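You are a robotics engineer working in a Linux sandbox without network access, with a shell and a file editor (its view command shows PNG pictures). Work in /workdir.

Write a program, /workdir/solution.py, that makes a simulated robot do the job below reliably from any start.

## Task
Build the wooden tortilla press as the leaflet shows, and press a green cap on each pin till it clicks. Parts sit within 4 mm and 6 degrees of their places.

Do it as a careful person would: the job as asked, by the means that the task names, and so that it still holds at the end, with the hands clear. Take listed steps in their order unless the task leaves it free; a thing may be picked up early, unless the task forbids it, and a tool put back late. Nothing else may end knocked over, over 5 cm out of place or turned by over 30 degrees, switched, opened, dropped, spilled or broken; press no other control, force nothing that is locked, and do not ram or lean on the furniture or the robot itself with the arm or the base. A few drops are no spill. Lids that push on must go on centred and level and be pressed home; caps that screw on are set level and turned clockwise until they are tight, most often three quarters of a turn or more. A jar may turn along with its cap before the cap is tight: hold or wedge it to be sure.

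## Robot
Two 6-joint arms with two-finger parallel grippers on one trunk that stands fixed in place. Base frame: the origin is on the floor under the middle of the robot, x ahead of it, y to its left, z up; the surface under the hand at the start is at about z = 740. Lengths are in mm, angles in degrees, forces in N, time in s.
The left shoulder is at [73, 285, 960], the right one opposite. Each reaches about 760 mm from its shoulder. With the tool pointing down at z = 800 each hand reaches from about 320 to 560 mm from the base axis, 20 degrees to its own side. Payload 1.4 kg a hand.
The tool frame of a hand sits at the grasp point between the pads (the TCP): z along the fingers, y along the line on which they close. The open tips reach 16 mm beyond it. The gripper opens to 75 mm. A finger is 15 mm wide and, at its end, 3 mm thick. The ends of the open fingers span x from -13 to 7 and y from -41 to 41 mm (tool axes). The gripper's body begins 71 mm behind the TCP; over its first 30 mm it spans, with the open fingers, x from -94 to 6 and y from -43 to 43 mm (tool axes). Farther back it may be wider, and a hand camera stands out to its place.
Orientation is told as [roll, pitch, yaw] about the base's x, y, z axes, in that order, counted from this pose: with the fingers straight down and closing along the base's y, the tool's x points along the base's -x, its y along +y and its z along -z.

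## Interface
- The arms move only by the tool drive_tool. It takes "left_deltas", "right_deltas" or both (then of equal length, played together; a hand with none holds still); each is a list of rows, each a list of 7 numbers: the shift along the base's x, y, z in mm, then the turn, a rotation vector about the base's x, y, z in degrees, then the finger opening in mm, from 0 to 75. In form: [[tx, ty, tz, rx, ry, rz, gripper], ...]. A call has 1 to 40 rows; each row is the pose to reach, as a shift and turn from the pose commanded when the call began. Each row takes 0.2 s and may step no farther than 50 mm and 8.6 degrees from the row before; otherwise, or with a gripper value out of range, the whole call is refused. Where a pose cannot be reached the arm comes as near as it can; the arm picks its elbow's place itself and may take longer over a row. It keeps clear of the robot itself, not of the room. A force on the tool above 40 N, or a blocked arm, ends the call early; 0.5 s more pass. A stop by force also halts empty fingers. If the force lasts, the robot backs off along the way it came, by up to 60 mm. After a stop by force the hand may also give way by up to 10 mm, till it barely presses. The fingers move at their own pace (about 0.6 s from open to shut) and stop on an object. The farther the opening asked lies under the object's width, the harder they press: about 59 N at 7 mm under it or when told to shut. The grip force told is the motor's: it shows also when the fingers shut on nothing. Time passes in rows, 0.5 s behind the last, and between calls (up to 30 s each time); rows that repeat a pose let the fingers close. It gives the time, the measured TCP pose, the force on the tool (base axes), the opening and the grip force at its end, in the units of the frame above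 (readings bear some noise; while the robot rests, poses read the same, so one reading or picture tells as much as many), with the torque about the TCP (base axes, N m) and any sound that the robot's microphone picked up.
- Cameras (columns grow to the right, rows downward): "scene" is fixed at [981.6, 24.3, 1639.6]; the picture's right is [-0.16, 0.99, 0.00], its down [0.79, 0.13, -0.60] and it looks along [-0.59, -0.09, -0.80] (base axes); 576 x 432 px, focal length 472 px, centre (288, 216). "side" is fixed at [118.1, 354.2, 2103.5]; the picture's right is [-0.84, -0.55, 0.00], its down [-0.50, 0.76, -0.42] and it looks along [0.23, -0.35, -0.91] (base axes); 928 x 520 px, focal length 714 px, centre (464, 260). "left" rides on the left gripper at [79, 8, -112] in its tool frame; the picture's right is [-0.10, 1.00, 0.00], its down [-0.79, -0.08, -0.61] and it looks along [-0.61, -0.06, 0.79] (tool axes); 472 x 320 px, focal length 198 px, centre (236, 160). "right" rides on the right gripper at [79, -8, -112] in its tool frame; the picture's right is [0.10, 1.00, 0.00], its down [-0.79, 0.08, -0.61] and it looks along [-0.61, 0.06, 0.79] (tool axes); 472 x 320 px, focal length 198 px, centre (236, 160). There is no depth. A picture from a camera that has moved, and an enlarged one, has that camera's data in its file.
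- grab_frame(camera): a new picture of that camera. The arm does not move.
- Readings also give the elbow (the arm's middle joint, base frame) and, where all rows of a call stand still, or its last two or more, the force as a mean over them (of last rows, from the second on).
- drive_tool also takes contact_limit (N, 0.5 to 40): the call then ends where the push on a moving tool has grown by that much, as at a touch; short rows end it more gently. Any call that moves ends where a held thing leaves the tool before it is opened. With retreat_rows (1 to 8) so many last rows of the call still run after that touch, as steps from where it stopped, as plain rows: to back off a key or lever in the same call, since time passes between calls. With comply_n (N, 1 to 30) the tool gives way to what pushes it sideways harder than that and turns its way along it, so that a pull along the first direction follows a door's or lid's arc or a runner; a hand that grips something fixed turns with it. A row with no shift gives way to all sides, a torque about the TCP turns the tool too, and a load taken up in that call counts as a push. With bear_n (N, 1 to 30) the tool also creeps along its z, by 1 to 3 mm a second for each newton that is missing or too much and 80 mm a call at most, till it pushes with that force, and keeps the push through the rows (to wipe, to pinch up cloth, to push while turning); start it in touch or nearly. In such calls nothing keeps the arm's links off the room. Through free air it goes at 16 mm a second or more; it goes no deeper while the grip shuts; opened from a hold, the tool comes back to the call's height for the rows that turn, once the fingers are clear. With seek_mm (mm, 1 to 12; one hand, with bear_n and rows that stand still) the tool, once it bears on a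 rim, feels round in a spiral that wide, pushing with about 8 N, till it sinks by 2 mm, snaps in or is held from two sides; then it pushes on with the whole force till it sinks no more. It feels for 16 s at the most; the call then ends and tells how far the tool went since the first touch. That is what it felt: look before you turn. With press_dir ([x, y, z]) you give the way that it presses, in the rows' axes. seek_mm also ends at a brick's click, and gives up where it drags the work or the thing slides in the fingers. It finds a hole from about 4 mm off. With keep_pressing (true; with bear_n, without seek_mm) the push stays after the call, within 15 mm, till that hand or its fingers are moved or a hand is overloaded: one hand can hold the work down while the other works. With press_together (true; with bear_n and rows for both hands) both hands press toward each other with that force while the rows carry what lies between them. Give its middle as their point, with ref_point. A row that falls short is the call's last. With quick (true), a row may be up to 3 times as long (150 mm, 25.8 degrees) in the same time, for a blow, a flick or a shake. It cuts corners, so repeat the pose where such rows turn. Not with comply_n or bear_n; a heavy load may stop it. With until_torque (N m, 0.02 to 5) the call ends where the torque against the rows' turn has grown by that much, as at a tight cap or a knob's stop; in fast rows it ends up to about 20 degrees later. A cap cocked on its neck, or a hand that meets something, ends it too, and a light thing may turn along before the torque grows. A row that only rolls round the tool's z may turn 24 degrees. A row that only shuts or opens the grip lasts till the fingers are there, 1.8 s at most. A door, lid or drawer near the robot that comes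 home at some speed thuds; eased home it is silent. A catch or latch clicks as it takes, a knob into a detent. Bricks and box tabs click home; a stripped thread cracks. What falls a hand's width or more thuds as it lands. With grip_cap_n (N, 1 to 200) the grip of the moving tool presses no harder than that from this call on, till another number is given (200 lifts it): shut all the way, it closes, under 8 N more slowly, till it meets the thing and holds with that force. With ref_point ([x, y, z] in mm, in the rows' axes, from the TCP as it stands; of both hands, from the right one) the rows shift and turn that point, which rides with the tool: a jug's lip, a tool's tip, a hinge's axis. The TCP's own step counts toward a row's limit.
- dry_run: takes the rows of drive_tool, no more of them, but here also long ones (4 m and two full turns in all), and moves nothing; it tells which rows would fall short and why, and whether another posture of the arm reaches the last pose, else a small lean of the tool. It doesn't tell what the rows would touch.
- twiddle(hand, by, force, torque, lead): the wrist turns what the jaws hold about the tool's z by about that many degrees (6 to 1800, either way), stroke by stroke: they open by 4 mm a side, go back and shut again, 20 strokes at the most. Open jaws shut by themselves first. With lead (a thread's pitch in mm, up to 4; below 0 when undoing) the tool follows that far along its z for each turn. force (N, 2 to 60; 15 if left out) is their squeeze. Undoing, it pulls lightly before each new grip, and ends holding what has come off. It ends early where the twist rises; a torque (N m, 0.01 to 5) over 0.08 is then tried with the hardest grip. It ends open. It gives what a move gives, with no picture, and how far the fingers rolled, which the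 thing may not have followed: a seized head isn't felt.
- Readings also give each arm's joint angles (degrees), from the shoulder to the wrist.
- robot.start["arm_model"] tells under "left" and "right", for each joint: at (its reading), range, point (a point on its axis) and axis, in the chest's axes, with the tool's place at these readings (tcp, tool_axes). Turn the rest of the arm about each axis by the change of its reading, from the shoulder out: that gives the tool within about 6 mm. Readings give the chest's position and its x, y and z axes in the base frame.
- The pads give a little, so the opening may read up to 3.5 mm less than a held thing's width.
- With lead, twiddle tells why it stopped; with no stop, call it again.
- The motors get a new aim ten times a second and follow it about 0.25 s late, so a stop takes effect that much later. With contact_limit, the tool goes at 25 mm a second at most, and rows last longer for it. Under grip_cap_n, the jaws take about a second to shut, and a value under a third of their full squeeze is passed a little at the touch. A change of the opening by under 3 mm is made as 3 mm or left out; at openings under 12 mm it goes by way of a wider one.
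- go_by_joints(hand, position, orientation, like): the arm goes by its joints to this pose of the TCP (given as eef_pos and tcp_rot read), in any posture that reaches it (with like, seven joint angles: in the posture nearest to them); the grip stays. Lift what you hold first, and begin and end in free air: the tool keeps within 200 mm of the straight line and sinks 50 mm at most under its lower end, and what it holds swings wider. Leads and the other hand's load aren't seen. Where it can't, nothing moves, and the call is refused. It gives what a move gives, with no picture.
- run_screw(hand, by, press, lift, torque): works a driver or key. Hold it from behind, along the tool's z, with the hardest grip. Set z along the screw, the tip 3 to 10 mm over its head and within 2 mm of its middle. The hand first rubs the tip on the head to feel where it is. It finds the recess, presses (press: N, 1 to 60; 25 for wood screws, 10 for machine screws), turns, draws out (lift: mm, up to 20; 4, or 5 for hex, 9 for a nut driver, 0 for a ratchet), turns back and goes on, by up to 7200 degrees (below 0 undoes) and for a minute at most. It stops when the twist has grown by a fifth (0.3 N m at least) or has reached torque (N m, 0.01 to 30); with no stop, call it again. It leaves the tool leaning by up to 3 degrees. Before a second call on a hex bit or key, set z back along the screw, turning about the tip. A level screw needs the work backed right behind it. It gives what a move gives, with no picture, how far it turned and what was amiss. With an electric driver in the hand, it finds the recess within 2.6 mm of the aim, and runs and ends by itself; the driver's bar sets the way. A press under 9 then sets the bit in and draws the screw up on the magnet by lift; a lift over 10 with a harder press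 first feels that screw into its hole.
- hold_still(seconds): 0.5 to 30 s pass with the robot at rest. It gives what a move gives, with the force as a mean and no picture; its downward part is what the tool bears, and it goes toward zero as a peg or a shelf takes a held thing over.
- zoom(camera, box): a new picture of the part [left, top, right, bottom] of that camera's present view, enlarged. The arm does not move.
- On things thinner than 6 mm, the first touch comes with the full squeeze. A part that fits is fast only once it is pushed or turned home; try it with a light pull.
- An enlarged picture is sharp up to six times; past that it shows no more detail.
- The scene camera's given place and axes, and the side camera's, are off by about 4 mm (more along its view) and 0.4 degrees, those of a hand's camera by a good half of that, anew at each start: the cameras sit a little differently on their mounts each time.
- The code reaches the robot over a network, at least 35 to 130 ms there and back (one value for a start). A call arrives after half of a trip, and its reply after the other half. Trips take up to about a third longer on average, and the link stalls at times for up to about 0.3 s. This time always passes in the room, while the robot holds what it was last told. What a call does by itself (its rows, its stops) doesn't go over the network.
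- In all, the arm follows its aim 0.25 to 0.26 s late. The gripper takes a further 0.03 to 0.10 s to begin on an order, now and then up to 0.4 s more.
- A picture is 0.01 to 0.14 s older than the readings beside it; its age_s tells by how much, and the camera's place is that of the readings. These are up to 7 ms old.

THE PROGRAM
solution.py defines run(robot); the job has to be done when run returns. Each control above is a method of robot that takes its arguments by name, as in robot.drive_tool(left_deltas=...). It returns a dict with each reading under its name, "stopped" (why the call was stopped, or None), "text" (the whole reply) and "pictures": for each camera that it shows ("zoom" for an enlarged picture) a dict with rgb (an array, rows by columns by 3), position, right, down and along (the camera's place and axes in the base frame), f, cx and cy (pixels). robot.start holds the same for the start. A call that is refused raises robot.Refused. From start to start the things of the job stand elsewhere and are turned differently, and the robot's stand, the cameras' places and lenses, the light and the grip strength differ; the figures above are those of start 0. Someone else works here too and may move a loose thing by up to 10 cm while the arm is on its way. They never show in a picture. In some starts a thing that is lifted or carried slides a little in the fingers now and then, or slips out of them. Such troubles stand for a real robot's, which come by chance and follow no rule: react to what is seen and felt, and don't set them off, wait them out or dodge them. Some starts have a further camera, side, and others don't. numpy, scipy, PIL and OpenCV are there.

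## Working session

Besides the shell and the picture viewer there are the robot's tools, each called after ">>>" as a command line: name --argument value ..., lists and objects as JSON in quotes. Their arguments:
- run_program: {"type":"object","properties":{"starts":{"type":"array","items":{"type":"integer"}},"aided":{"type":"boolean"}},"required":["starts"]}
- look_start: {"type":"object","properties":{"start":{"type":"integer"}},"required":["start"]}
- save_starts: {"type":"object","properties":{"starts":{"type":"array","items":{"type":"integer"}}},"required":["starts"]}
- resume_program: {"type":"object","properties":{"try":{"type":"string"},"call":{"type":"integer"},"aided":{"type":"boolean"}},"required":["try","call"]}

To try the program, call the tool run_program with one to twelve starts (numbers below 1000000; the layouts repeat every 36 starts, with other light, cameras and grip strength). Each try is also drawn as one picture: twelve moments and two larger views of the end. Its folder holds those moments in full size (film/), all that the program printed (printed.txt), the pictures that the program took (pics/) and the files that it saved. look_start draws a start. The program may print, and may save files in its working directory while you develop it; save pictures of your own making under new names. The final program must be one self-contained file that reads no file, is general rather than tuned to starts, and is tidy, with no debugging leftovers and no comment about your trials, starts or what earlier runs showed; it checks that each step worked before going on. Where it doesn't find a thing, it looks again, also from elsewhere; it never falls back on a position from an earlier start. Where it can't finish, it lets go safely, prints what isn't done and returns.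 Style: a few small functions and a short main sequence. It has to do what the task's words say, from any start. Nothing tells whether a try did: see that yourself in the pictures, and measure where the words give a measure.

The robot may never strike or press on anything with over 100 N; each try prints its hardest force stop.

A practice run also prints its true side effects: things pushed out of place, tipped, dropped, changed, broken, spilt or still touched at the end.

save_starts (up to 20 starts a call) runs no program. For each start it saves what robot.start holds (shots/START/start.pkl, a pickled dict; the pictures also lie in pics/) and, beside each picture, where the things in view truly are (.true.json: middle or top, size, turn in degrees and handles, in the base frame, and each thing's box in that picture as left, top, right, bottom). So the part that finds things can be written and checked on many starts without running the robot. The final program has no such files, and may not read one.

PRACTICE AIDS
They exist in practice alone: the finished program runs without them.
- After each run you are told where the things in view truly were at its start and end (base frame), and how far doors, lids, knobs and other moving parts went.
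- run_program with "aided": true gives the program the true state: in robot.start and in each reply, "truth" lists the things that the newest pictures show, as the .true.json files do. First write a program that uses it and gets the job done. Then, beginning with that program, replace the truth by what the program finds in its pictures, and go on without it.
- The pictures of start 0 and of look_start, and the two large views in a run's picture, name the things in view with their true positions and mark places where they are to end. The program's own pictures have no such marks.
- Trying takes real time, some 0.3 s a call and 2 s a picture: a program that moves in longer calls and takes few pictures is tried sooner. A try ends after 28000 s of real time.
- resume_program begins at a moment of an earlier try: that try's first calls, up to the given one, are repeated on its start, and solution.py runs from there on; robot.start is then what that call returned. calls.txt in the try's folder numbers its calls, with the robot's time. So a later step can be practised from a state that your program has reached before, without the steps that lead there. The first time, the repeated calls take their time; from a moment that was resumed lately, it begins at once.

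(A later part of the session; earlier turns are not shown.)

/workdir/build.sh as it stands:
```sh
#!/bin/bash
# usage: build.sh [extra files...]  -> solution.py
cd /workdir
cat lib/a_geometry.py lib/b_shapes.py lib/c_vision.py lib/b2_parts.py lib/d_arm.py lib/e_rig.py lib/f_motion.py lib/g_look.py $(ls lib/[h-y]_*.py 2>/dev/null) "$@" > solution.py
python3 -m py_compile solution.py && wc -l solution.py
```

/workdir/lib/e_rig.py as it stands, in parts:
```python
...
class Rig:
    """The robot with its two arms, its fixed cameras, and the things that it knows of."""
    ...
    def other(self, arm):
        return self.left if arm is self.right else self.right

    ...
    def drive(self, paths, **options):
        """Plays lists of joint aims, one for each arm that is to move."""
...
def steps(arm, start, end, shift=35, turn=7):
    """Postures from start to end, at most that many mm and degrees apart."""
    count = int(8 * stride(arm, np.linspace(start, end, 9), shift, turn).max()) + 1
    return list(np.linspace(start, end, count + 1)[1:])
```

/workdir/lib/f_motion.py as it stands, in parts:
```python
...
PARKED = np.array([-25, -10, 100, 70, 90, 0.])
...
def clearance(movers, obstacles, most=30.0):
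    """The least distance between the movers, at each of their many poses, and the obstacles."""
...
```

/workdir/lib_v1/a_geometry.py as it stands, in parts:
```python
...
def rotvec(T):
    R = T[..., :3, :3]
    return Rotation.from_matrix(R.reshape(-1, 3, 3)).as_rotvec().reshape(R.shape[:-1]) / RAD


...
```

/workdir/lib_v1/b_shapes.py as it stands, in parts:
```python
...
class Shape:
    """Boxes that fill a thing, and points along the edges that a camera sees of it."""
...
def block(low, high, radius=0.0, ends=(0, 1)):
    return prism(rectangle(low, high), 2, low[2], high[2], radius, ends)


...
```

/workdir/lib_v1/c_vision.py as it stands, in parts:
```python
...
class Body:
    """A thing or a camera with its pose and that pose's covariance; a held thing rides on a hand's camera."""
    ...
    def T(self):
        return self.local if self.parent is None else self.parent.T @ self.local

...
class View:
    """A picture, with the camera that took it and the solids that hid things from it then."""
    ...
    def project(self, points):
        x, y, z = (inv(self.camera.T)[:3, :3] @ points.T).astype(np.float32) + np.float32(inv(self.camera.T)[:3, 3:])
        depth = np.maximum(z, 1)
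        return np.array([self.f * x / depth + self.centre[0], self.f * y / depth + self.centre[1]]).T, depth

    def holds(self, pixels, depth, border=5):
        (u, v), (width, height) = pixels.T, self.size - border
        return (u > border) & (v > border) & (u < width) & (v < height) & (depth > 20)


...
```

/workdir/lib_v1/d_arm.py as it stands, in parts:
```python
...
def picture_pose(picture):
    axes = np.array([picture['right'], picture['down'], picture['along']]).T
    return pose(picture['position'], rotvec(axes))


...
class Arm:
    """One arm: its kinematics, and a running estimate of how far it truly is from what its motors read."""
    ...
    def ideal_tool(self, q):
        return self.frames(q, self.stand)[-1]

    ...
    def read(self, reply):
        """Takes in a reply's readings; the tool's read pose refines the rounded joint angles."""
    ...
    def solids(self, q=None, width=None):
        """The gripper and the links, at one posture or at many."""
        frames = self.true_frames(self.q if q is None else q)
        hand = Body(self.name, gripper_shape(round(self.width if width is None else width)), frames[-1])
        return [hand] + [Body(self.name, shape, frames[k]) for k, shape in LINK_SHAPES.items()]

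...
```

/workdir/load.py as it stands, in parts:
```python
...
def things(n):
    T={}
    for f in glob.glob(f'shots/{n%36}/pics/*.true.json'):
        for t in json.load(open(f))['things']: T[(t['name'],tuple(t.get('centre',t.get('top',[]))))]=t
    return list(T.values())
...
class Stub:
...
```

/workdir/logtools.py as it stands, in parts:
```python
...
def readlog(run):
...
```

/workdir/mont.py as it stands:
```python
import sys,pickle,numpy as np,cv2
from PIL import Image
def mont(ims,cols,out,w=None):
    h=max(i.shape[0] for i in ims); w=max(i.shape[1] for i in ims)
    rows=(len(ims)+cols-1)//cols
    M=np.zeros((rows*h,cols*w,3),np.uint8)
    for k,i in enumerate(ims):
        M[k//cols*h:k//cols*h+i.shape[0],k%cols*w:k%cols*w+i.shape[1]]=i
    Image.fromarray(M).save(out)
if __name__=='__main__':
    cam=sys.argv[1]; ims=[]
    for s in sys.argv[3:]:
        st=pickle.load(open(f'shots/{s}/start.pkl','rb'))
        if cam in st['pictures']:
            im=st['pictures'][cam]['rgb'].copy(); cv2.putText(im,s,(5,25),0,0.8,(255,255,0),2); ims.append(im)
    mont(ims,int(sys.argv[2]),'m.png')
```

```bash
cd /workdir; cut -c1-180 runs/022_start42/notes.txt | sed -n 1,60p;  cut -c1-180 runs/022_start45/notes.txt | grep -v 'step\|lined' | sed -n 1,90p
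```

```text
40 leaflet [0.  0.7 0.5 0.5 0.5 0.4 0.5 0.4 0.3 0.4 0.4 0.4 0.3 0.8 0.4 0.4 0.8] 0
40 lid [0.  0.9 0.9 0.6 0.9 0.5 0.4 0.7 0.9 0.  0.5 0.4 0.  0.9 0.  0.  0.5] 0.54
40 lever [0.  0.8 0.  0.8 0.6 0.8 0.  0.  0.7 0.  0.  0.  0.  0.8 0.9 0.8 0.9] 0.81
40 pin [0.  0.8 0.  0.4 0.7 0.8 0.  0.4 0.4 0.6 0.  0.  0.4 0.8 0.8 0.  0. ] 0.0
40 pin [0.  0.7 0.4 0.  0.7 0.2 0.7 0.3 0.3 0.3 0.  0.2 0.4 0.7 0.7 0.  0. ] 0.0
40 cap [0.  0.8 0.8 0.  0.  0.  0.  0.  0.  0.  0.  0.  0.  0.8 0.8 0.8 0.8] 0.81
40 cap [0.  0.8 0.  0.  0.  0.  0.  0.  0.8 0.3 0.5 0.2 0.5 0.8 0.8 0.7 0.7] 0.75
40 tall post [0.  0.8 0.8 0.5 0.8 0.8 0.8 0.  0.3 0.4 0.4 0.8 0.3 0.8 0.5 0.5 0.8] 0.52
40 tall post [0.  0.8 0.5 0.8 0.  0.3 0.4 0.8 0.3 0.  0.  0.  0.4 0.8 0.5 0.5 0.8] 0.54
40 short post [0.  0.7 0.8 0.8 0.5 0.4 0.5 0.8 0.8 0.5 0.3 0.4 0.7 0.8 0.  0.  0.8] 0.0
40 short post [0.  0.7 0.5 0.5 0.7 0.7 0.4 0.2 0.3 0.2 0.4 0.4 0.  0.7 0.5 0.5 0.7] 0.48
40 cap [0.  0.8 0.  0.  0.  0.  0.  0.  0.8 0.8 0.5 0.  0.5 0.8 0.8 0.8 0.8] 0.81
45 cap [0.  0.8 0.  0.  0.  0.5 0.  0.8 0.5 0.8 0.  0.3 0.  0.8 0.8 0.8 0.8] 0.84
49 cap [0.  0.8 0.  0.  0.  0.  0.  0.8 0.5 0.7 0.5 0.  0.4 0.8 0.8 0.8 0.8] 0.81
53 cap [0.  0.8 0.  0.  0.  0.  0.  0.8 0.5 0.7 0.5 0.5 0.4 0.8 0.8 0.8 0.8] 0.78
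57 cap [0.  0.8 0.  0.  0.  0.  0.4 0.8 0.  0.7 0.4 0.4 0.4 0.8 0.8 0.8 0.8] 0.78
58 TEXT ["right hand out of reach, approached as far as the arm can: row 14 (row 14: the arm would meet the robot's body; short by 7.0 mm and 7.0 degrees)"]
62 cap [0.  0.8 0.  0.  0.  0.  0.3 0.7 0.  0.7 0.  0.  0.4 0.8 0.8 0.8 0.8] 0.77
63 CHECKPOINT found 102.0
63 JOB tall post (21.8, -112, 54.1) 0
63 plan tall post 3.23 [(0, 1, 47), (2, 1, 47)] 2
63 plan tall post 3.42 [(0, 1, 46), (2, 1, 46)] 2
68   confirm tall post 0.84 460 [-0.4  0.2  0.2 -0.3  0.1  0.2] [0.1 0.1 0.2 0.1 0.1 0.4]
76   arrive [-38.  -12.5  -8.1  -4.1 -17.9  19.2]
77   width 0.0
77 SETBACK the fingers missed the tall post
77 JOB tall post (21.8, -112, 54.1) 1
81   confirm tall post 0.83 468 [ 0.  -0.1  0.1  0.1 -0.   0.2] [0.1 0.1 0.2 0.1 0.1 0.4]
81 plan tall post 3.37 [(0, 1, 48), (2, 1, 48)] 2
81 plan tall post 3.63 [(0, 1, 46), (2, 1, 46)] 2
86   confirm tall post 0.8 410 [-0.  -0.1  0.1 -0.2 -1.  -0.2] [0.2 0.1 0.2 0.1 0.1 0.4]
94   arrive [-36.4 -14.7  -2.3  -3.4 -17.8  18.4]
95   width 0.0
95 SETBACK the fingers missed the tall post
95 JOB tall post (21.8, -112, 54.1) 2
99   confirm tall post 0.86 410 [-0.4  0.2 -0.1  0.  -0.1  0.5] [0.2 0.1 0.2 0.1 0.1 0.4]
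99 plan tall post 3.38 [(0, 1, 48), (2, 1, 48)] 2
99 plan tall post 3.59 [(0, 1, 7), (2, 1, 7)] 2
103   confirm tall post 0.86 353 [ 0.1 -0.2 -0.2 -0.1 -0.2 -0.3] [0.2 0.1 0.2 0.1 0.1 0.5]
111   arrive [-33.9 -15.8  -1.2  -3.1 -16.8  16.9]
112   width 0.0
112 SETBACK the fingers missed the tall post
112 JOB tall post (21.8, -112, 54.1) 3
116   confirm tall post 0.85 413 [-0.2  0.3  0.2  0.1  0.1  0.3] [0.2 0.1 0.2 0.1 0.1 0.4]
116 plan tall post 3.34 [(0, 1, 47), (2, 1, 47)] 2
116 plan tall post 3.55 [(0, 1, 47), (2, 1, 47)] 2
121   confirm tall post 0.85 481 [ 0.4 -0.  -0.3  0.2  0.9 -0.3] [0.1 0.1 0.2 0.1 0.1 0.3]
129   arrive [-35.7 -11.3  -5.7  -3.9 -16.9  18.3]
130   width 0.0
130 SETBACK the fingers missed the tall post
130 JOB tall post (21.8, -112, 54.1) 4
133 TEXT ['right hand out of reach, approached as far as the arm can: row 4 (row 4: joint 6 at its end (1 is at the shoulder); short by 4.0 mm and 3.0 degrees)']
136   confirm tall post 0.84 199 [ 1.3 -0.3  0.3 -0.1 -0.4  0.6] [0.4 0.2 0.5 0.1 0.3 0.4]
136 plan tall post 3.65 [(0, 1, 46), (2, 1, 46)] 2
136 plan tall post 3.78 [(0, 1, 46), (2, 1, 46)] 4
140   confirm tall post 0.86 198 [-1.2  0.2 -0.4  0.1  0.5 -0.3] [0.2 0.1 0.4 0.1 0.1 0.5]
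148   arrive [-59.3 -15.4  18.5  -2.2 -16.   15.6]
149   width 0.0
149 SETBACK the fingers missed the tall post
149 JOB tall post (21.8, -112, 54.1) 5
40 leaflet [0.  0.8 0.4 0.5 0.4 0.5 0.3 0.6 0.3 0.3 0.3 0.4 0.3 0.8 0.7 0.7 0.8] 0
40 lid [0.  0.9 0.9 0.7 0.6 0.9 0.4 0.9 0.6 0.9 0.  0.3 0.  0.9 0.  0.  0.6] 0.57
40 lever [0.  0.9 0.9 0.9 0.7 0.8 0.7 0.6 0.8 0.7 0.  0.  0.7 0.9 0.9 0.9 0.9] 0.89
40 pin [0.  0.8 0.8 0.5 0.5 0.4 0.3 0.3 0.  0.3 0.  0.4 0.7 0.8 0.8 0.  0. ] 0.0
40 pin [0.  0.8 0.4 0.3 0.3 0.6 0.3 0.4 0.6 0.3 0.3 0.  0.2 0.8 0.8 0.  0. ] 0.0
40 cap [0.  0.9 0.8 0.6 0.  0.6 0.6 0.6 0.5 0.5 0.5 0.6 0.6 0.9 0.9 0.8 0.8] 0.77
40 cap [0.  0.8 0.6 0.5 0.5 0.5 0.5 0.6 0.5 0.2 0.3 0.4 0.1 0.8 0.8 0.7 0.7] 0.71
40 tall post [0.  0.8 0.8 0.7 0.6 0.4 0.8 0.7 0.5 0.5 0.6 0.5 0.4 0.8 0.5 0.5 0.8] 0.5
40 tall post [0.  0.8 0.7 0.6 0.8 0.4 0.5 0.  0.6 0.4 0.3 0.5 0.4 0.8 0.7 0.7 0.8] 0.67
40 short post [0.  0.9 0.8 0.9 0.8 0.9 0.8 0.4 0.4 0.  0.6 0.9 0.4 0.9 0.6 0.5 0.9] 0.55
40 short post [0.  0.8 0.8 0.8 0.4 0.  0.  0.4 0.  0.  0.  0.5 0.  0.8 0.6 0.6 0.8] 0.62
40 lever [0.  0.9 0.9 0.  0.  0.9 0.9 0.  0.  0.  0.  0.  0.3 0.9 0.9 0.9 0.9] 0.89
44 lever [0.  0.9 0.9 0.  0.  0.9 0.9 0.  0.  0.  0.  0.3 0.  0.9 0.9 0.9 0.9] 0.88
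48 lever [0.  0.9 0.9 0.  0.  0.9 0.  0.9 0.  0.  0.  0.3 0.  0.9 0.9 0.9 0.9] 0.88
49 CHECKPOINT found 86.1
49 JOB tall post (21.8, -112, 54.1) 0
49 plan tall post 3.45 [(0, 1, 49), (2, 1, 49)] 2
55   confirm tall post 0.87 621 [ 0.2 -0.1 -0.2 -0.2  0.2 -0. ] [0.1 0.1 0.1 0.1 0.1 0.2]
57   arrive [-1.4 -0.2  0.8 -0.1 -0.9 -0.4]
58   width 31.2
63   confirm tall post 0.86 437 [ 0.6 -0.1  0.3  0.3  0.1 -0.2] [0.2 0.1 0.1 0.1 0.1 0.2]
63 plan tall post 3.13 [(0, 1, 208), (2, 1, 208)] 2
67   confirm tall post 0.76 314 [ 2.1 -0.1 -2.4 -0.5 -0.7 -0.5] [0.2 0.1 0.2 0.1 0.2 0.4]
71   confirm tall post 0.84 372 [ 0.  -0.  -2.1  0.1  0.8 -0. ] [0.1 0.  0.1 0.1 0.1 0.3]
84   confirm tall post 0.84 337 [-1.1  1.8 -0.2  0.2  0.1  0.2] [0.2 0.1 0.1 0.1 0.2 0.4]
84   miss tall post [ 0.4 -0.3  0.3 -0.1 -0.2  0.3]
85 CHECKPOINT tall post 126.8
85 JOB short post (21.8, 112, 41.5) 0
85 plan short post 3.17 [(0, 0, 46), (2, 0, 46)] 2
85 plan short post 3.24 [(0, 0, 34), (1, 0, 34)] 2
90   confirm short post 0.8 360 [-0.2 -0.1  0.1  0.1  0.4  0.7] [0.1 0.1 0.1 0.1 0.1 0.4]
94   arrive [-1.1 -0.6  0.5 -0.3 -0.3 -0.2]
95   width 31.4
99   confirm short post 0.78 279 [ 0.3 -0.3  0.5 -1.1  0.2  0.4] [0.1 0.1 0.2 0.1 0.2 0.5]
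99 plan short post 3.09 [(0, 0, 208), (2, 0, 208)] 2
103   confirm short post 0.6 258 [ 0.4  0.6 -2.7  1.  -0.9 -0.5] [0.1 0.1 0.2 0.2 0.2 0.4]
103   again short post 0.83 295 [ 0.1  0.8 -6.9  1.5  0.4 -1.1] [0.6 0.5 0.4 0.5 0.6 0.4 0.6 0.5 0.5 0.5 0.6 0.5 0.5]
107   confirm short post 0.83 292 [ 0.2 -0.1 -0.2 -0.2 -0.6  0.1] [0.1 0.  0.1 0.1 0.1 0.3]
120   confirm short post 0.82 295 [ 0.  -0.   0.1 -0.   0.  -0. ] [0.1 0.  0.1 0.1 0.1 0.3]
132   confirm short post 0.87 294 [ 0.1  0.9 -0.4  0.2 -0.1  0.3] [0.1 0.1 0.1 0.2 0.3 0.3]
132   miss short post [ 0.  -0.3  0.1 -0.  -0.   0.3]
133 CHECKPOINT short post 185.6
133 JOB tall post (-21.8, -112, 54.1) 0
133 plan tall post 5.24 [(0, 1, 130), (2, 1, 130)] 12
139   confirm tall post 0.82 708 [ 0.1  0.1  0.2  0.1 -0.2 -1.2] [0.1 0.1 0.1 0.1 0.1 0.4]
147   arrive [ -1.7   6.8 -16.3   1.6  -0.6   1.1]
148   width 0.0
148 SETBACK the fingers missed the tall post
148 JOB tall post (-21.8, -112, 54.1) 1
155   confirm tall post 0.81 699 [-0.1 -0.   0.1  0.1  0.  -0.2] [0.1 0.1 0.1 0.1 0.1 0.4]
155 plan tall post 4.83 [(0, 1, 130), (2, 1, 130)] 2
160   confirm tall post 0.82 701 [-0.  -0.   0.  -0.   0.1 -0.1] [0.1 0.1 0.1 0.1 0.1 0.4]
168   arrive [ 16.9  11.6 -22.4  -0.3   5.    0.2]
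169   width 0.0
169 SETBACK the fingers missed the tall post
169 JOB tall post (-21.8, -112, 54.1) 2
173   confirm tall post 0.34 644 [-0.5 -2.5 -1.8  7.4 -0.4  5.9] [0.2 0.1 0.1 0.1 0.2 0.5]
173   again tall post 0.67 694 [-0.4 -8.8 -8.3 20.6 -1.  -0.4] [0.3 0.5 0.3 0.4 0.3 0.6 0.3 0.5 0.3 0.3 0.4 0.3 0.3]
173 plan tall post 4.48 [(0, 1, 137), (2, 1, 137)] 2
178   confirm tall post 0.71 623 [-0.1 -0.1 -0.4 -0.1 -0.2 -0. ] [0.1 0.1 0.1 0.1 0.1 0.5]
178   again tall post 0.71 629 [-0.1 -0.1 -0.4 -0.1 -0.2  0.1] [0.7 0.3 0.3 0.4 0.7 0.4 0.7 0.7 0.5 0.4 0.7 0.4 0.7]
186   arrive [ 10.3   9.4 -26.1  -1.9   2.5   0.6]
187   width 0.0
187 SETBACK the fingers missed the tall post
187 JOB tall post (-21.8, -112, 54.1) 3
191   confirm tall post 0.27 456 [ 3.2 -2.7 -1.9 -5.6  2.6  2.6] [0.2 0.1 0.1 0.1 0.2 0.7]
191   again tall post 0.32 448 [  8.2 -11.4   3.3   0.1  18.3  -8.8] [0.3 0.2 0.2 0.3 0.3 0.3 0.3 0.3 0.2 0.3 0.2 0.3 0.3]
197 tall post [0.  0.3 0.3 0.3 0.3 0.2 0.3 0.2 0.4 0.2 0.2 0.3 0.3 0.3 0.2 0.2 0.3 0.3 0.3 0.3 0.2 0.3 0.3 0.3 0.3 0.3 0.2 0.3 0.3 0.3 0.3 0.3 0.3] 0.28
202 tall post [0.  0.3 0.3 0.2 0.3 0.2 0.2 0.3 0.2 0.2 0.2 0.2 0.2 0.3 0.2 0.2 0.3 0.3 0.3 0.3 0.3 0.3 0.3 0.3 0.3 0.3 0.3 0.3 0.4 0.3 0.3 0.3 0.3] 0.26
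207 tall post [0.  0.2 0.3 0.3 0.3 0.2 0.2 0.2 0.3 0.2 0.2 0.2 0.2 0.3 0.2 0.2 0.3 0.3 0.4 0.3 0.3 0.3 0.3 0.3 0.2 0.2 0.3 0.3 0.3 0.3 0.2 0.3 0.3] 0.25
242 tall post [0.  0.4 0.3 0.3 0.4 0.2 0.2 0.3 0.  0.4 0.3 0.  0.3 0.4 0.3 0.3 0.4 0.2 0.4 0.4 0.2 0.2 0.4 0.3 0.3 0.3 0.2 0.3 0.4 0.3 0.3 0.3 0.3] 0.29
277 tall post [0.  0.3 0.3 0.2 0.4 0.2 0.2 0.4 0.3 0.2 0.4 0.3 0.3 0.4 0.3 0.3 0.4 0.2 0.2 0.4 0.4 0.3 0.5 0.5 0.2 0.3 0.4 0.4 0.2 0.3 0.2 0.3 0.3] 0.31
282 tall post [0.  0.3 0.3 0.3 0.3 0.2 0.3 0.4 0.4 0.2 0.3 0.3 0.4 0.4 0.3 0.3 0.4 0.2 0.4 0.3 0.5 0.3 0.2 0.5 0.3 0.3 0.5 0.3 0.2 0.5 0.5 0.4 0.5] 0.46
317 tall post [0.  0.3 0.3 0.2 0.4 0.3 0.2 0.3 0.3 0.3 0.3 0.4 0.4 0.3 0.3 0.3 0.4 0.6 0.3 0.2 0.4 0.4 0.3 0.3 0.4 0.3 0.2 0.3 0.3 0.6 0.4 0.4 0.6] 0.36
317 SETBACK no way to take the tall post
317 JOB tall post (-21.8, -112, 54.1) 4
317 SETBACK no way to take the tall post
317 JOB tall post (-21.8, -112, 54.1) 5
317 SETBACK no way to take the tall post
317 JOB tall post (-21.8, -112, 54.1) 6
317 SETBACK no way to take the tall post
317 JOB tall post (-21.8, -112, 54.1) 7
317 SETBACK no way to take the tall post
317 GAVE UP the tall post could not be fitted
```

View /workdir/runs/022_start45/film.png

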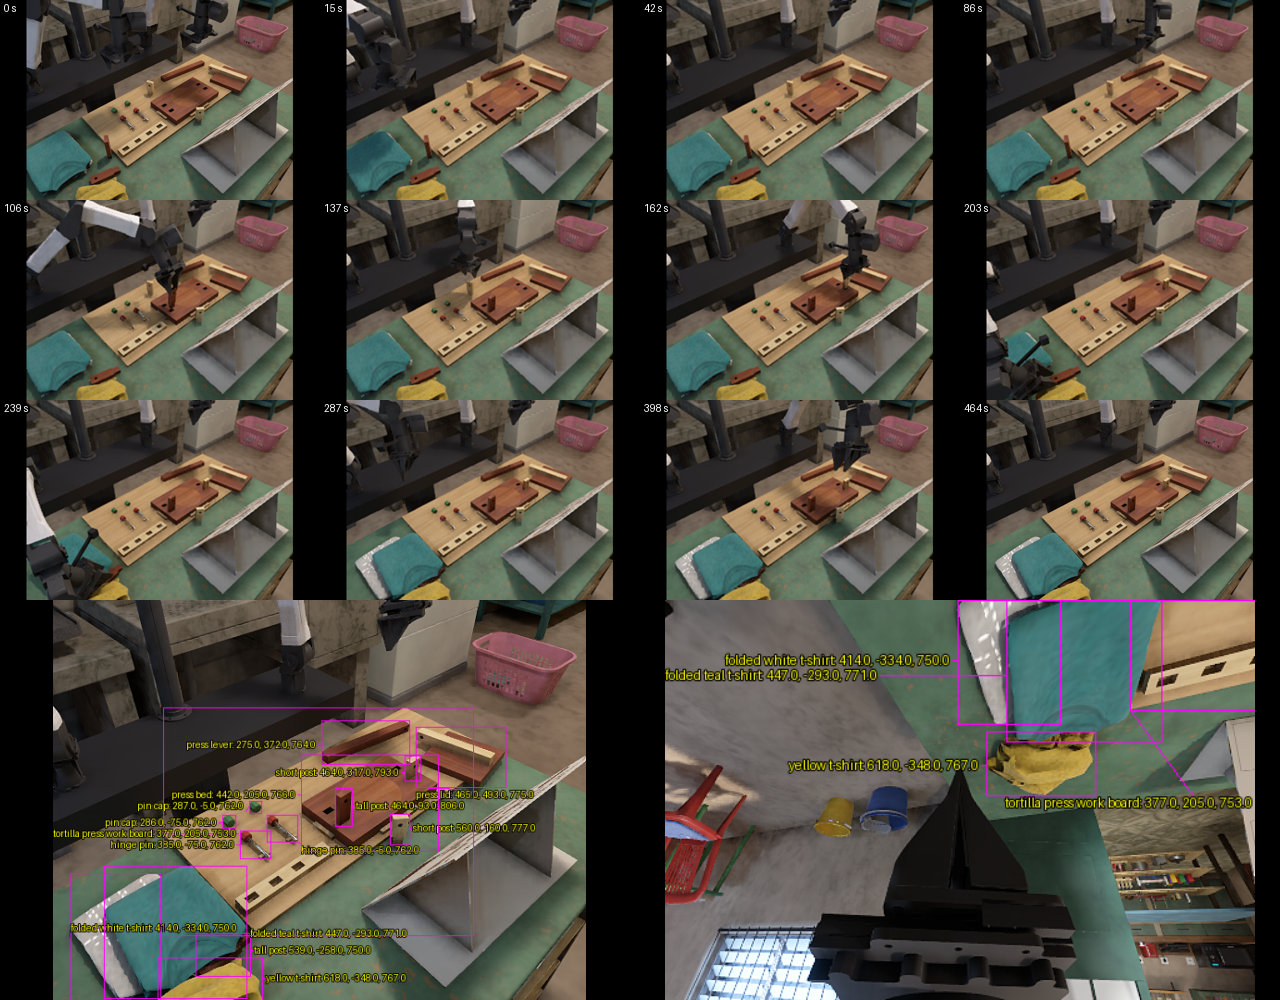

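```bash
cd /workdir && python3 - <<'E'
exec(open('load.py').read())
for n in range(18):
    th=things(n)
    if not th: continue
    bed=np.array([t['centre'] for t in th if t['name']=='press bed'][0])-(0,0,14)
    print(n,bed[:2],[(t['name'][:9],(np.array(t['centre'])-bed).round().tolist(),t.get('size')) for t in th if 'shirt' in t['name']] if n<3 else '',[(t['name'][:1],(np.array(t['centre'])-bed).astype(int).tolist()) for t in th if 'post' in t['name']])
print({t['name'] for n in range(18) for t in things(n)})
s,L=readlog('022_start42')
for i,(n,k,r) in enumerate(L[54:78],55):
    if n=='drive_tool':
        print(i,len(k['right_deltas']) if 'right_deltas' in k else 'L',np.delete(r['right_joint angles'],2),r['right_eef_pos'],r['right_force'],np.array(k.get('right_deltas',[[0]])[-1]))
E
```

```text
0 [542. -95.] [('folded te', [-79.0, -573.0, 19.0], [189.0, 229.0, 21.0]), ('folded wh', [-81.0, -570.0, -2.0], [189.0, 229.0, 21.0])] [('s', [-219, -179, 37]), ('s', [83, -242, 37]), ('t', [-161, -140, 50]), ('t', [83, -170, 50])]
1 [492.  55.] [('folded te', [-79.0, -573.0, 19.0], [189.0, 229.0, 21.0]), ('folded wh', [-81.0, -570.0, -2.0], [189.0, 229.0, 21.0])] [('s', [-138, -326, 37]), ('s', [-6, -176, 37]), ('t', [-55, -358, 50]), ('t', [6, -416, 38])]
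2 [492. -45.] [('folded te', [-79.0, -573.0, 19.0], [189.0, 229.0, 21.0]), ('folded wh', [-81.0, -570.0, -2.0], [189.0, 229.0, 21.0]), ('yellow t-', [168.0, -556.0, 16.0], None)] [('s', [94, -336, 37]), ('s', [-88, -384, 37]), ('t', [-124, -321, 50]), ('t', [-128, -167, 50])]
3 [542. -95.]  [('s', [-95, -391, 37]), ('s', [-143, -111, 37]), ('t', [-157, -355, 50]), ('t', [34, -451, 15])]
4 [492. 155.]  [('s', [-39, -377, 37]), ('s', [-226, -38, 37]), ('t', [114, -150, 38]), ('t', [-79, -392, 50])]
5 [542.   5.]  [('s', [-35, -378, 37]), ('s', [-98, -382, 37]), ('t', [168, -247, -5]), ('t', [-199, -325, 50])]
6 [442. -45.]  [('s', [-77, -415, 25]), ('s', [19, -415, 25]), ('t', [-217, -275, 50]), ('t', [-113, -318, 50])]
7 [542.  55.]  [('s', [117, -276, -5]), ('s', [-219, -322, 37]), ('t', [87, -340, 50]), ('t', [-74, -338, 50])]
8 [492. -45.]  [('s', [-17, -389, 37]), ('s', [-96, -168, 37]), ('t', [70, -417, 38]), ('t', [-74, -396, 50])]
9 [442. 205.]  [('s', [-144, -86, 37]), ('s', [118, -45, 25]), ('t', [18, -419, 38]), ('t', [78, -475, -3])]
10 [442.   5.]  [('s', [-45, -379, 37]), ('s', [-1, -384, 37]), ('t', [137, -252, 4]), ('t', [119, -408, 38])]
11 [542. -95.]  [('s', [-203, -112, 37]), ('s', [153, -418, -5]), ('t', [-195, -205, 50]), ('t', [113, -204, 38])]
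12 [492. -45.]  [('s', [-153, -162, 37]), ('s', [141, -215, -5]), ('t', [115, 22, 38]), ('t', [114, -418, 38])]
13 [492. 155.]  [('s', [-159, -383, 37]), ('s', [-201, -47, 37]), ('t', [-113, -9, 50]), ('t', [-211, -325, 50])]
14 [492. -45.]  [('s', [140, -348, -5]), ('s', [-115, -171, 37]), ('t', [-220, -208, 50]), ('t', [93, -302, 50])]
15 [492. -45.]  [('s', [95, -395, 37]), ('s', [-83, -377, 37]), ('t', [163, -298, -5]), ('t', [-200, -155, 50])]
16 [492.  55.]  [('s', [-3, -352, 37]), ('s', [89, -280, 37]), ('t', [-181, -349, 50]), ('t', [3, -393, 50])]
17 [542.   5.]  [('s', [181, -376, 4]), ('s', [-116, -315, 37]), ('t', [-64, -370, 50]), ('t', [-16, -328, 50])]
{'pin cap', 'yellow t-shirt', 'press bed', 'short post', 'tortilla press work board', 'leaflet', 'press lever', 'press lid', 'tall post', 'hinge pin', 'folded white t-shirt', 'folded teal t-shirt'}
58 21 [ 55.7  18.  131.9  57.4 114.8 -77. ] [247.1, -218.5, 849.8] [0.6, -0.4, 1.6] [-52.3   64.55  -0.75 -55.73  -2.86  87.73  75.  ]
64 39 [ -1.6  -8.1 133.1  39.9 126.7  84.5] [332.5, -371.9, 903.2] [-0.7, 1.3, 1.4] [  85.14 -153.66   49.11  -19.53   76.27   99.65   45.  ]
69 20 [ -5.9  -2.5 139.1  25.3 126.8  80.2] [337.7, -393.7, 863.1] [-1.6, 1.0, 1.9] [  6.44 -17.49 -40.76   0.7   -0.61   0.09  45.  ]
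70 6 [ -7.8  -5.4 141.5  24.8 124.   78.5] [327.1, -394.4, 861.9] [-0.4, 0.9, -2.9] [-7.83  1.09  9.46  2.05 -0.89  0.34 45.  ]
71 6 [ -7.8  -5.3 140.9  24.9 124.8  79.5] [330.1, -396.7, 865.2] [-2.9, 0.5, -0.9] [-0.86 -0.66 -3.18  0.1   0.81 -0.31 45.  ]
72 6 [ -8.   -5.3 141.3  25.1 124.8  79.6] [326.9, -397.0, 863.3] [-0.7, 1.0, -2.7] [-0.52  0.02  1.06  0.03 -0.21  0.04 45.  ]
73 6 [ -7.8  -5.3 141.8  24.4 124.9  79.3] [326.4, -396.5, 861.7] [-1.7, 2.2, -2.5] [ 0.43 -0.28 -0.42 -0.14 -0.03  0.09 45.  ]
74 6 [ -7.6  -5.3 141.1  25.  124.9  79.3] [328.7, -395.8, 864.3] [-2.5, 1.5, -2.3] [-0.08  1.12  0.27  0.02  0.05  0.15 45.  ]
75 6 [ -7.3  -5.3 141.2  25.1 125.1  79.6] [328.1, -395.0, 864.1] [-0.2, 1.0, -1.7] [-0.01  0.1  -0.1   0.05 -0.01 -0.02 45.  ]
76 6 [ -7.5  -5.3 141.2  25.  124.9  79.6] [328.0, -395.8, 863.9] [-2.1, 1.1, -1.7] [ 0.23 -0.09  0.02 -0.   -0.11  0.07 45.  ]
77 4 [ -7.6  -5.4 141.2  25.4 123.8  78.5] [326.8, -392.5, 862.2] [-0.2, 0.6, -2.4] [ 0.  0.  0. -0. -0.  0.  0.]
```

View /workdir/runs/022_start42/film.png

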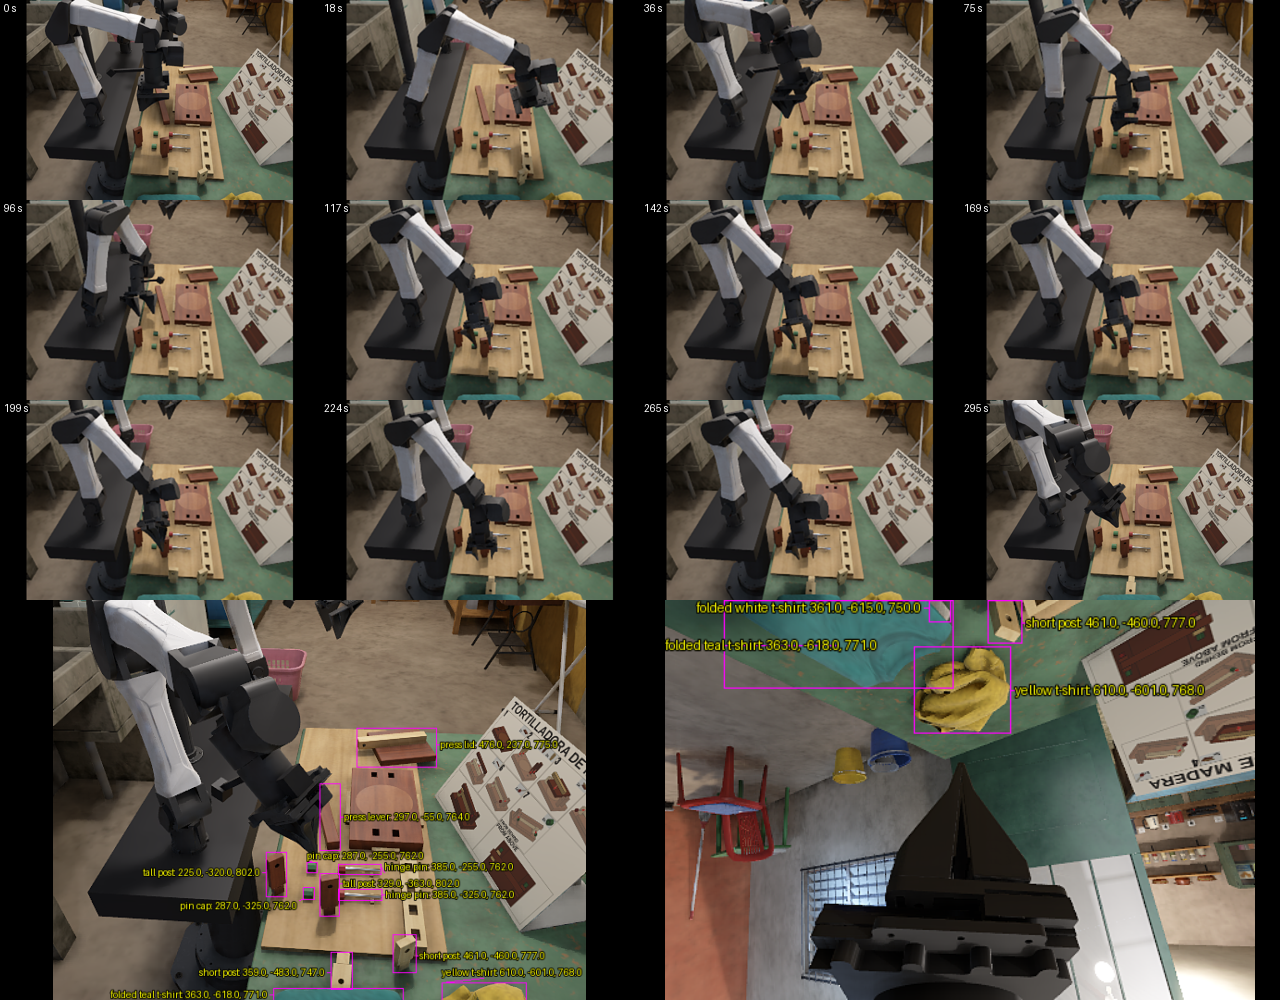

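```bash
cd /workdir && cat dry.py | head -30; cat > xg.py <<'E'
def run(robot):
    rig=Rig(robot);arm=rig.right;out=[];R=np.random.default_rng(1)
    rig.drive({a:steps(a,a.aim,PARKED) for a in rig.arms})
    while len(out)<260:
        q=R.uniform((-60,-30,60,-80,10,-115),(110,80,172,86,170,115));T=arm.ideal_tool(q)
        if not(750<T[2,3]<1000 and 120<T[0,3]<330 and T[2,2]<.3): continue
        aims=np.linspace(arm.aim,q,41)[1:];start,poses=arm.ideal_tool(arm.aim),arm.ideal_tool(aims)
        rows=np.c_[poses[:,:3,3]-start[:3,3],rotvec(poses@inv(start)),np.full(40,75.)].tolist()
        try: out.append((aims,robot.dry_run(right_deltas=rows)['text']))
        except robot.Refused as e: out.append((aims,'REFUSED '+str(e)))
    _pickle.dump(out,open('dry.pkl','wb'))
E
./build.sh xg.py devlog.py
```

```text
# kinematic stand-in for catching plain bugs before a real run
import sys,pickle,numpy as np,time
src=open('solution.py').read();G={'NOTES':'/tmp/notes.txt'};exec(compile(src,'solution.py','exec'),G);globals().update({k:G[k] for k in('pose','rotvec','Arm','inv','Rotation')})
class Replay:
    class Refused(Exception): pass
    def __init__(s,n):
        s.start=pickle.load(open(f'shots/{n}/start.pkl','rb'));s.A={h:Arm(h,s.start) for h in('left','right')};s.C={h:a.ideal_tool(a.q) for h,a in s.A.items()};s.w=dict(left=75,right=75);s.n=0;s.rows=0
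    def reply(s):
        r=dict(s.start,text='',pictures={})
        for h,a in s.A.items():
            C=s.C[h];r[h+'_eef_pos']=C[:3,3];r[h+'_tcp_rot']=Rotation.from_matrix(C[:3,:3]*(-1,1,-1)).as_euler('xyz',degrees=True);r[h+'_joint angles']=np.insert(a.solve(C),2,0);r[h+'_width']=s.w[h]
        return r
    def drive_tool(s,**k):
        s.n+=1
        for h in s.A:
            if h+'_deltas' in k:
                D=np.array(k[h+'_deltas'],float);P=pose(D[:,:3],D[:,3:6]);P0=np.concatenate([[np.eye(4)],P[:-1]]);s.rows+=len(D)
                assert np.linalg.norm(P[:,:3,3]-P0[:,:3,3],axis=1).max()<50 and np.linalg.norm(rotvec(P@inv(P0)),axis=1).max()<8.6,'row too long'
                d=D[-1];C=s.C[h];s.C[h]=pose(C[:3,3]+d[:3])@pose(turn=d[3:6])@pose(turn=rotvec(C));s.w[h]=d[6] or 14
        return s.reply()
    def go_by_joints(s,**k): return s.reply()
    def grab_frame(s,camera): p=s.start['pictures'][camera];return dict(pictures={camera:dict(p,rgb=p['rgb']*(camera in('scene','side')))})
    def zoom(s,camera,box): p=s.start['pictures'][camera];return dict(pictures={'zoom':dict(p,rgb=p['rgb']*(camera in('scene','side')))})
r=Replay(int(sys.argv[1]));t=time.time();G['run'](r);print(r.n,'calls',r.rows,'rows',round(time.time()-t,1),'s')
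1655 solution.py
```

>>> run_program --starts '[0]' --aided true

```text
start 0: the program ran to its end; ended at 16 s after 261 calls; force stops 0; side effects: none; picture: runs/023_start0/film.png
truly, at the start (base frame, mm): short post middle [323.0, -274.0, 789.0], turned -169.0 degrees; short post middle [625.0, -337.0, 789.0], turned -86.0 degrees; tall post middle [381.0, -235.0, 802.0], turned -84.0 degrees; tall post middle [625.0, -265.0, 802.0], turned 90.0 degrees; press lid middle [545.0, 231.0, 775.0], turned 5.0 degrees; press lever middle [387.0, -24.0, 764.0], turned -90.0 degrees; hinge pin middle [485.0, -305.0, 762.0], turned -90.0 degrees; hinge pin middle [485.0, -375.0, 762.0], turned -90.0 degrees; pin cap middle [386.0, -305.0, 762.0], turned -90.0 degrees; pin cap middle [386.0, -375.0, 762.0], turned -90.0 degrees; tortilla press work board middle [477.0, -95.0, 753.0], turned -90.0 degrees; press bed middle [542.0, -95.0, 766.0], turned -90.0 degrees; folded teal t-shirt middle [463.0, -668.0, 771.0], turned -89.0 degrees; folded white t-shirt middle [461.0, -665.0, 750.0], turned -91.0 degrees
truly, at the end (base frame, mm): short post middle [323.0, -274.0, 789.0], turned -169.0 degrees; short post middle [625.0, -337.0, 789.0], turned -86.0 degrees; tall post middle [381.0, -235.0, 802.0], turned -84.0 degrees; tall post middle [625.0, -265.0, 802.0], turned 90.0 degrees; press lid middle [545.0, 231.0, 775.0], turned 5.0 degrees; press lever middle [387.0, -24.0, 764.0], turned -90.0 degrees; hinge pin middle [485.0, -305.0, 762.0], turned -90.0 degrees; hinge pin middle [485.0, -375.0, 762.0], turned -90.0 degrees; pin cap middle [386.0, -305.0, 762.0], turned -90.0 degrees; pin cap middle [386.0, -375.0, 762.0],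 turned -90.0 degrees; folded teal t-shirt middle [463.0, -668.0, 771.0], turned -89.0 degrees; folded white t-shirt middle [461.0, -665.0, 750.0], turned -91.0 degrees
```

```bash
cd /workdir && python3 - <<'E'
import pickle,re,collections,glob
out=pickle.load(open(sorted(glob.glob('runs/*/dry.pkl'))[-1],'rb'))
C=collections.Counter(re.sub(r'-?\d[\d.]*','#',t)[:330] for a,t in out)
for k,v in C.most_common(12): print(v,k)
print([t for a,t in out if 'body' in t][:2])
E
```

```text
135 every row is in reach
13 right hand would fall short: row #, # (row #: the arm would meet the robot's body; short by # mm and # degrees; no clear posture reaches the last pose from here; it does with the tool turned by [#, #, #] degrees about the base axes)
7 right hand would fall short: row # (row #: the arm would meet the robot's body; short by # mm and # degrees; no clear posture reaches the last pose from here; it does with the tool turned by [#, #, #] degrees about the base axes)
6 right hand would fall short: row #, #, #, #, #, #, #, #, # (row #: the arm would meet the robot's body; short by # mm and # degrees; no clear posture reaches the last pose from here)
6 right hand would fall short: row #, #, #, #, #, #, #, #, #, #, #, #, #, #, # (row #: the arm would meet the robot's body; short by # mm and # degrees; no clear posture reaches the last pose from here)
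6 right hand would fall short: row #, #, #, #, #, #, #, #, #, #, #, #, #, # (row #: the arm would meet the robot's body; short by # mm and # degrees; no clear posture reaches the last pose from here)
5 right hand would fall short: row #, #, #, #, #, #, #, #, #, #, #, #, #, #, #, #, #, # (row #: the arm would meet the robot's body; short by # mm and # degrees; no clear posture reaches the last pose from here)
5 right hand would fall short: row #, #, # (row #: the arm would meet the robot's body; short by # mm and # degrees; no clear posture reaches the last pose from here)
5 right hand would fall short: row #, #, #, #, #, #, #, #, #, # (row #: the arm would meet the robot's body; short by # mm and # degrees; no clear posture reaches the last pose from here)
5 right hand would fall short: row #, #, #, #, #, #, # (row #: the arm would meet the robot's body; short by # mm and # degrees; no clear posture reaches the last pose from here)
4 right hand would fall short: row #, #, #, #, #, #, #, # (row #: the arm would meet the robot's body; short by # mm and # degrees; no clear posture reaches the last pose from here)
4 right hand would fall short: row #, #, # (row #: the arm would meet the robot's body; short by # mm and # degrees; no clear posture reaches the last pose from here; it does with the tool turned by [#, #, #] degrees about the base axes)
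["right hand would fall short: row 33, 34, 35, 36, 37, 38, 39, 40 (row 33: the arm would meet the robot's body; short by 5.0 mm and 3.0 degrees; no clear posture reaches the last pose from here)", "right hand would fall short: row 27, 28, 29, 30, 31, 32, 33, 34, 35, 36, 37, 38, 39, 40 (row 27: the arm would meet the robot's body; short by 5.0 mm and 2.0 degrees; no clear posture reaches the last pose from here; it does with the tool turned by [-22.0, -4.0, 20.0] degrees about the base axes)"]
```

```bash
cd /workdir && cat > t17.py <<'E'
exec(open('load.py').read())
import re
from scipy.optimize import minimize
out=pickle.load(open('runs/023_start0/dry.pkl','rb'));arm=Arm('right',Stub(0).start)
OK=[];BAD=[];other=[]
for a,t in out:
    m=re.search(r'\(row (\d+): ([^;]*);',t)
    if t.startswith('REF'): continue
    if not m: OK+=list(a[[-1,-3,-6,-10]]);continue
    k=int(m[1])-1
    if 'body' in m[2]: BAD.append(a[k]);OK+=[a[k-1]]
    else: other.append((m[2],a[k]))
OK,BAD=np.array(OK),np.array(BAD);print(len(OK),len(BAD),other[:5])
def cl(q,box):
    S=arm.solids(q,75);return np.array([clearance([s],[Body('',Shape([box],pitch=999),np.eye(4))],200) for s in S[:1]+S[2:]]).T
def loss(p):
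    box=((-150,-p[1],p[2]),(p[0],p[1],p[3]));a,b=cl(OK,box).min(1),cl(BAD,box).min(1);return np.minimum(np.maximum(-a,0),25).sum()+np.minimum(np.maximum(b,0),25).sum()
r=minimize(loss,[160,420,840,900],method='Nelder-Mead',options=dict(maxfev=150,initial_simplex=np.array([160,420,840,900])+np.vstack([np.zeros(4),np.eye(4)*25])));p=r.x;print(p,r.fun)
box=((-150,-p[1],p[2]),(p[0],p[1],p[3]));a,b=cl(OK,box),cl(BAD,box)
print(np.sort(a.min(1))[:40].round());print(np.sort(b.min(1)).round())
for q,c in zip(BAD,b):
    if c.min()>8: print(q.round(),c.round(),arm.ideal_tool(q)[:3,3].round())
E
python3 t17.py
```

```text
654 114 [('joint 6 at its end (1 is at the shoulder)', array([ 60.86,  35.64, 123.77,  63.43, 137.39, -74.11])), ('joint 6 at its end (1 is at the shoulder)', array([ 80.13,  31.1 , 113.86,  10.65, 144.79, -93.41])), ('joint 4 at its end (1 is at the shoulder)', array([ 57.43,  27.92, 100.73,  12.63,  16.59, -78.57])), ('joint 4 at its end (1 is at the shoulder)', array([ 43.45,  10.6 , 125.74,  -5.6 ,  37.92, -97.68])), ('joint 4 at its end (1 is at the shoulder)', array([ 92.15,  13.66, 121.5 ,  16.47, 150.66, -90.72]))]
[433.12 966.71 921.03 921.95] 17.0
[0 0 0 0 0 0 0 0 0 0 0 0 0 0 0 0 0 0 0 0 0 0 0 0 0 0 0 0 0 0 0 0 0 0 0 0 0 0 0 0]
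[0 0 0 0 0 0 0 0 0 0 0 0 0 0 0 0 0 0 0 0 0 0 0 0 0 0 0 0 0 0 0 0 0 0 0 0 0 0 0 0 0 0 0 0 0 0 0 0 0 0 0 0 0 0 0 0 0 0 0 0 0 0 0 0 0 0 0 0 0 0 0 0 0 0 0 0 0 0 0 0 0 0 0 0 0 0 0 0 0 0 0 0 0 0 0 0 0 0 0
 0 0 0 0 0 0 0 0 1 1 1 1 2 5 6]
```

```bash
cd /workdir && cat > t17.py <<'E'
exec(open('load.py').read())
import re
out=pickle.load(open('runs/023_start0/dry.pkl','rb'));arm=Arm('right',Stub(0).start)
OK=[];BAD=[];other=[]
for a,t in out:
    m=re.search(r'\(row (\d+): ([^;]*);',t)
    if t.startswith('REF'): continue
    if not m: OK+=list(a[[-1,-3,-6,-10]]);continue
    k=int(m[1])-1
    if 'body' in m[2]: BAD.append(a[k]);OK+=[a[k-1]]
OK,BAD=np.array(OK),np.array(BAD)
def cl(q,box):
    S=arm.solids(q,75);return np.array([clearance([s],[Body('',Shape([box],pitch=999),np.eye(4))],200.) for s in S[:1]+S[2:]]).T
res=[]
for x in range(130,200,10):
  for y in (400,430,460):
    for z0,z1 in ((820,890),(840,890),(840,900),(860,900),(800,900)):
        box=((-150,-y,z0),(x,y,z1));a,b=cl(OK,box).min(1),cl(BAD,box).min(1);res.append((np.clip(-a,0,25).sum()+np.clip(b,0,25).sum(),box))
res.sort();print(res[:5]);box=res[0][1]
a,b=cl(OK,box),cl(BAD,box)
print(np.sort(a.min(1))[:40].round());print(np.sort(b.min(1)).round())
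for q,c in zip(BAD,b):
    if c.min()>12: print(q.round(),c.round(),arm.ideal_tool(q)[:3,3].round())
ims=[]
for n,c in((42,'scene'),(0,'scene'),(0,'side'),(9,'scene')):
    p=Stub(n%36).start['pictures'][c];v=View(p,Body('',None,picture_pose(p)));B=Body('',Shape([box],block(*box),4),np.eye(4));im=v.rgb.copy();u,d=v.project(B.shape.points);u=u[v.holds(u,d)].astype(int);im=np.uint8(255*(im/255)**.6);im[u[:,1],u[:,0]]=(0,255,255);ims.append(cv2.resize(im,(640,480)))
cv2.imwrite('m.png',np.vstack([np.hstack(ims[:2]),np.hstack(ims[2:])])[...,::-1])
E
python3 t17.py
```

```text
[(np.float64(1508.7104949951172), ((-150, -430, 820), (150, 430, 890))), (np.float64(1537.3678436279297), ((-150, -430, 840), (150, 430, 890))), (np.float64(1540.0850448608398), ((-150, -460, 820), (140, 460, 890))), (np.float64(1543.9315338134766), ((-150, -400, 820), (150, 400, 890))), (np.float64(1544.232048034668), ((-150, -430, 820), (140, 430, 890)))]
[-35. -35. -35. -34. -33. -32. -32. -30. -28. -26. -25. -25. -25. -23. -23. -22. -22. -21. -20. -20. -20. -19. -18. -18. -18. -18. -17. -17. -17. -16. -16. -16. -16. -15. -15. -15. -15. -14. -14.
 -14.]
[-35. -35. -35. -34. -33. -32. -32. -31. -30. -30. -29. -29. -29. -28. -28. -28. -28. -27. -25. -25. -25. -25. -24. -23. -23. -23. -22. -21. -20. -20. -19. -19. -18. -18. -17. -17. -16. -15. -15.
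 -14. -13. -13. -12. -11. -11. -10. -10. -10.  -8.  -8.  -7.  -6.  -6.  -6.  -6.  -6.  -5.  -5.  -4.  -4.  -3.  -3.  -3.  -2.  -2.  -2.  -1.  -1.  -0.  -0.   0.   1.   1.   1.   2.   2.   2.   3.
   4.   5.   5.   5.   5.   5.   5.   5.   5.   6.   6.   6.   7.   8.   8.   8.   9.   9.   9.   9.   9.  10.  10.  12.  14.  16.  21.  21.  22.  36.  39.  43.  48.  53.  54.  59.]
[-33.  48. 130.  54.  49.  57.] [16. 44. 20. 91.] [ 244. -257.  805.]
[ 50. -20. 137.  59. 137.  26.] [ 48. 160. 149.  72.] [ 240. -257.  948.]
[-41. -12. 137.  57. 111.  18.] [ 12. 139. 126.  84.] [ 140. -434.  895.]
[-39. -23. 135.  67.  46. -27.] [ 53. 177. 169.  95.] [ 224. -305.  960.]
[ 17. -21. 135.  78. 142.  51.] [ 54. 170. 151.  77.] [ 191. -374.  968.]
[-12. -16. 146.  37.  84.  13.] [ 50. 117.  91.  43.] [ 249. -312.  860.]
[ 11.  -5. 138.  55. 132.  14.] [ 59. 115. 101.  71.] [ 220. -374.  903.]
[-35.  -9. 139.  79.  52.   7.] [ 22. 123.  89. 123.] [ 177. -251.  953.]
[-12. -13. 142.  50.  60.  11.] [ 36. 122. 109.  88.] [ 223. -242.  894.]
[ -2.   9. 133.  70. 140.  25.] [ 14. 113.  93.  76.] [ 176. -418.  918.]
[-17. -17. 141.  47.  93.   2.] [ 39. 138. 118.  73.] [ 223. -357.  882.]
[ 34.   0. 144.  47. 113.  30.] [21. 85. 63. 24.] [ 191. -267.  835.]
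[ 50.  -9. 136.  62. 127.  21.] [ 21. 135. 114.  85.] [ 215. -253.  915.]
```

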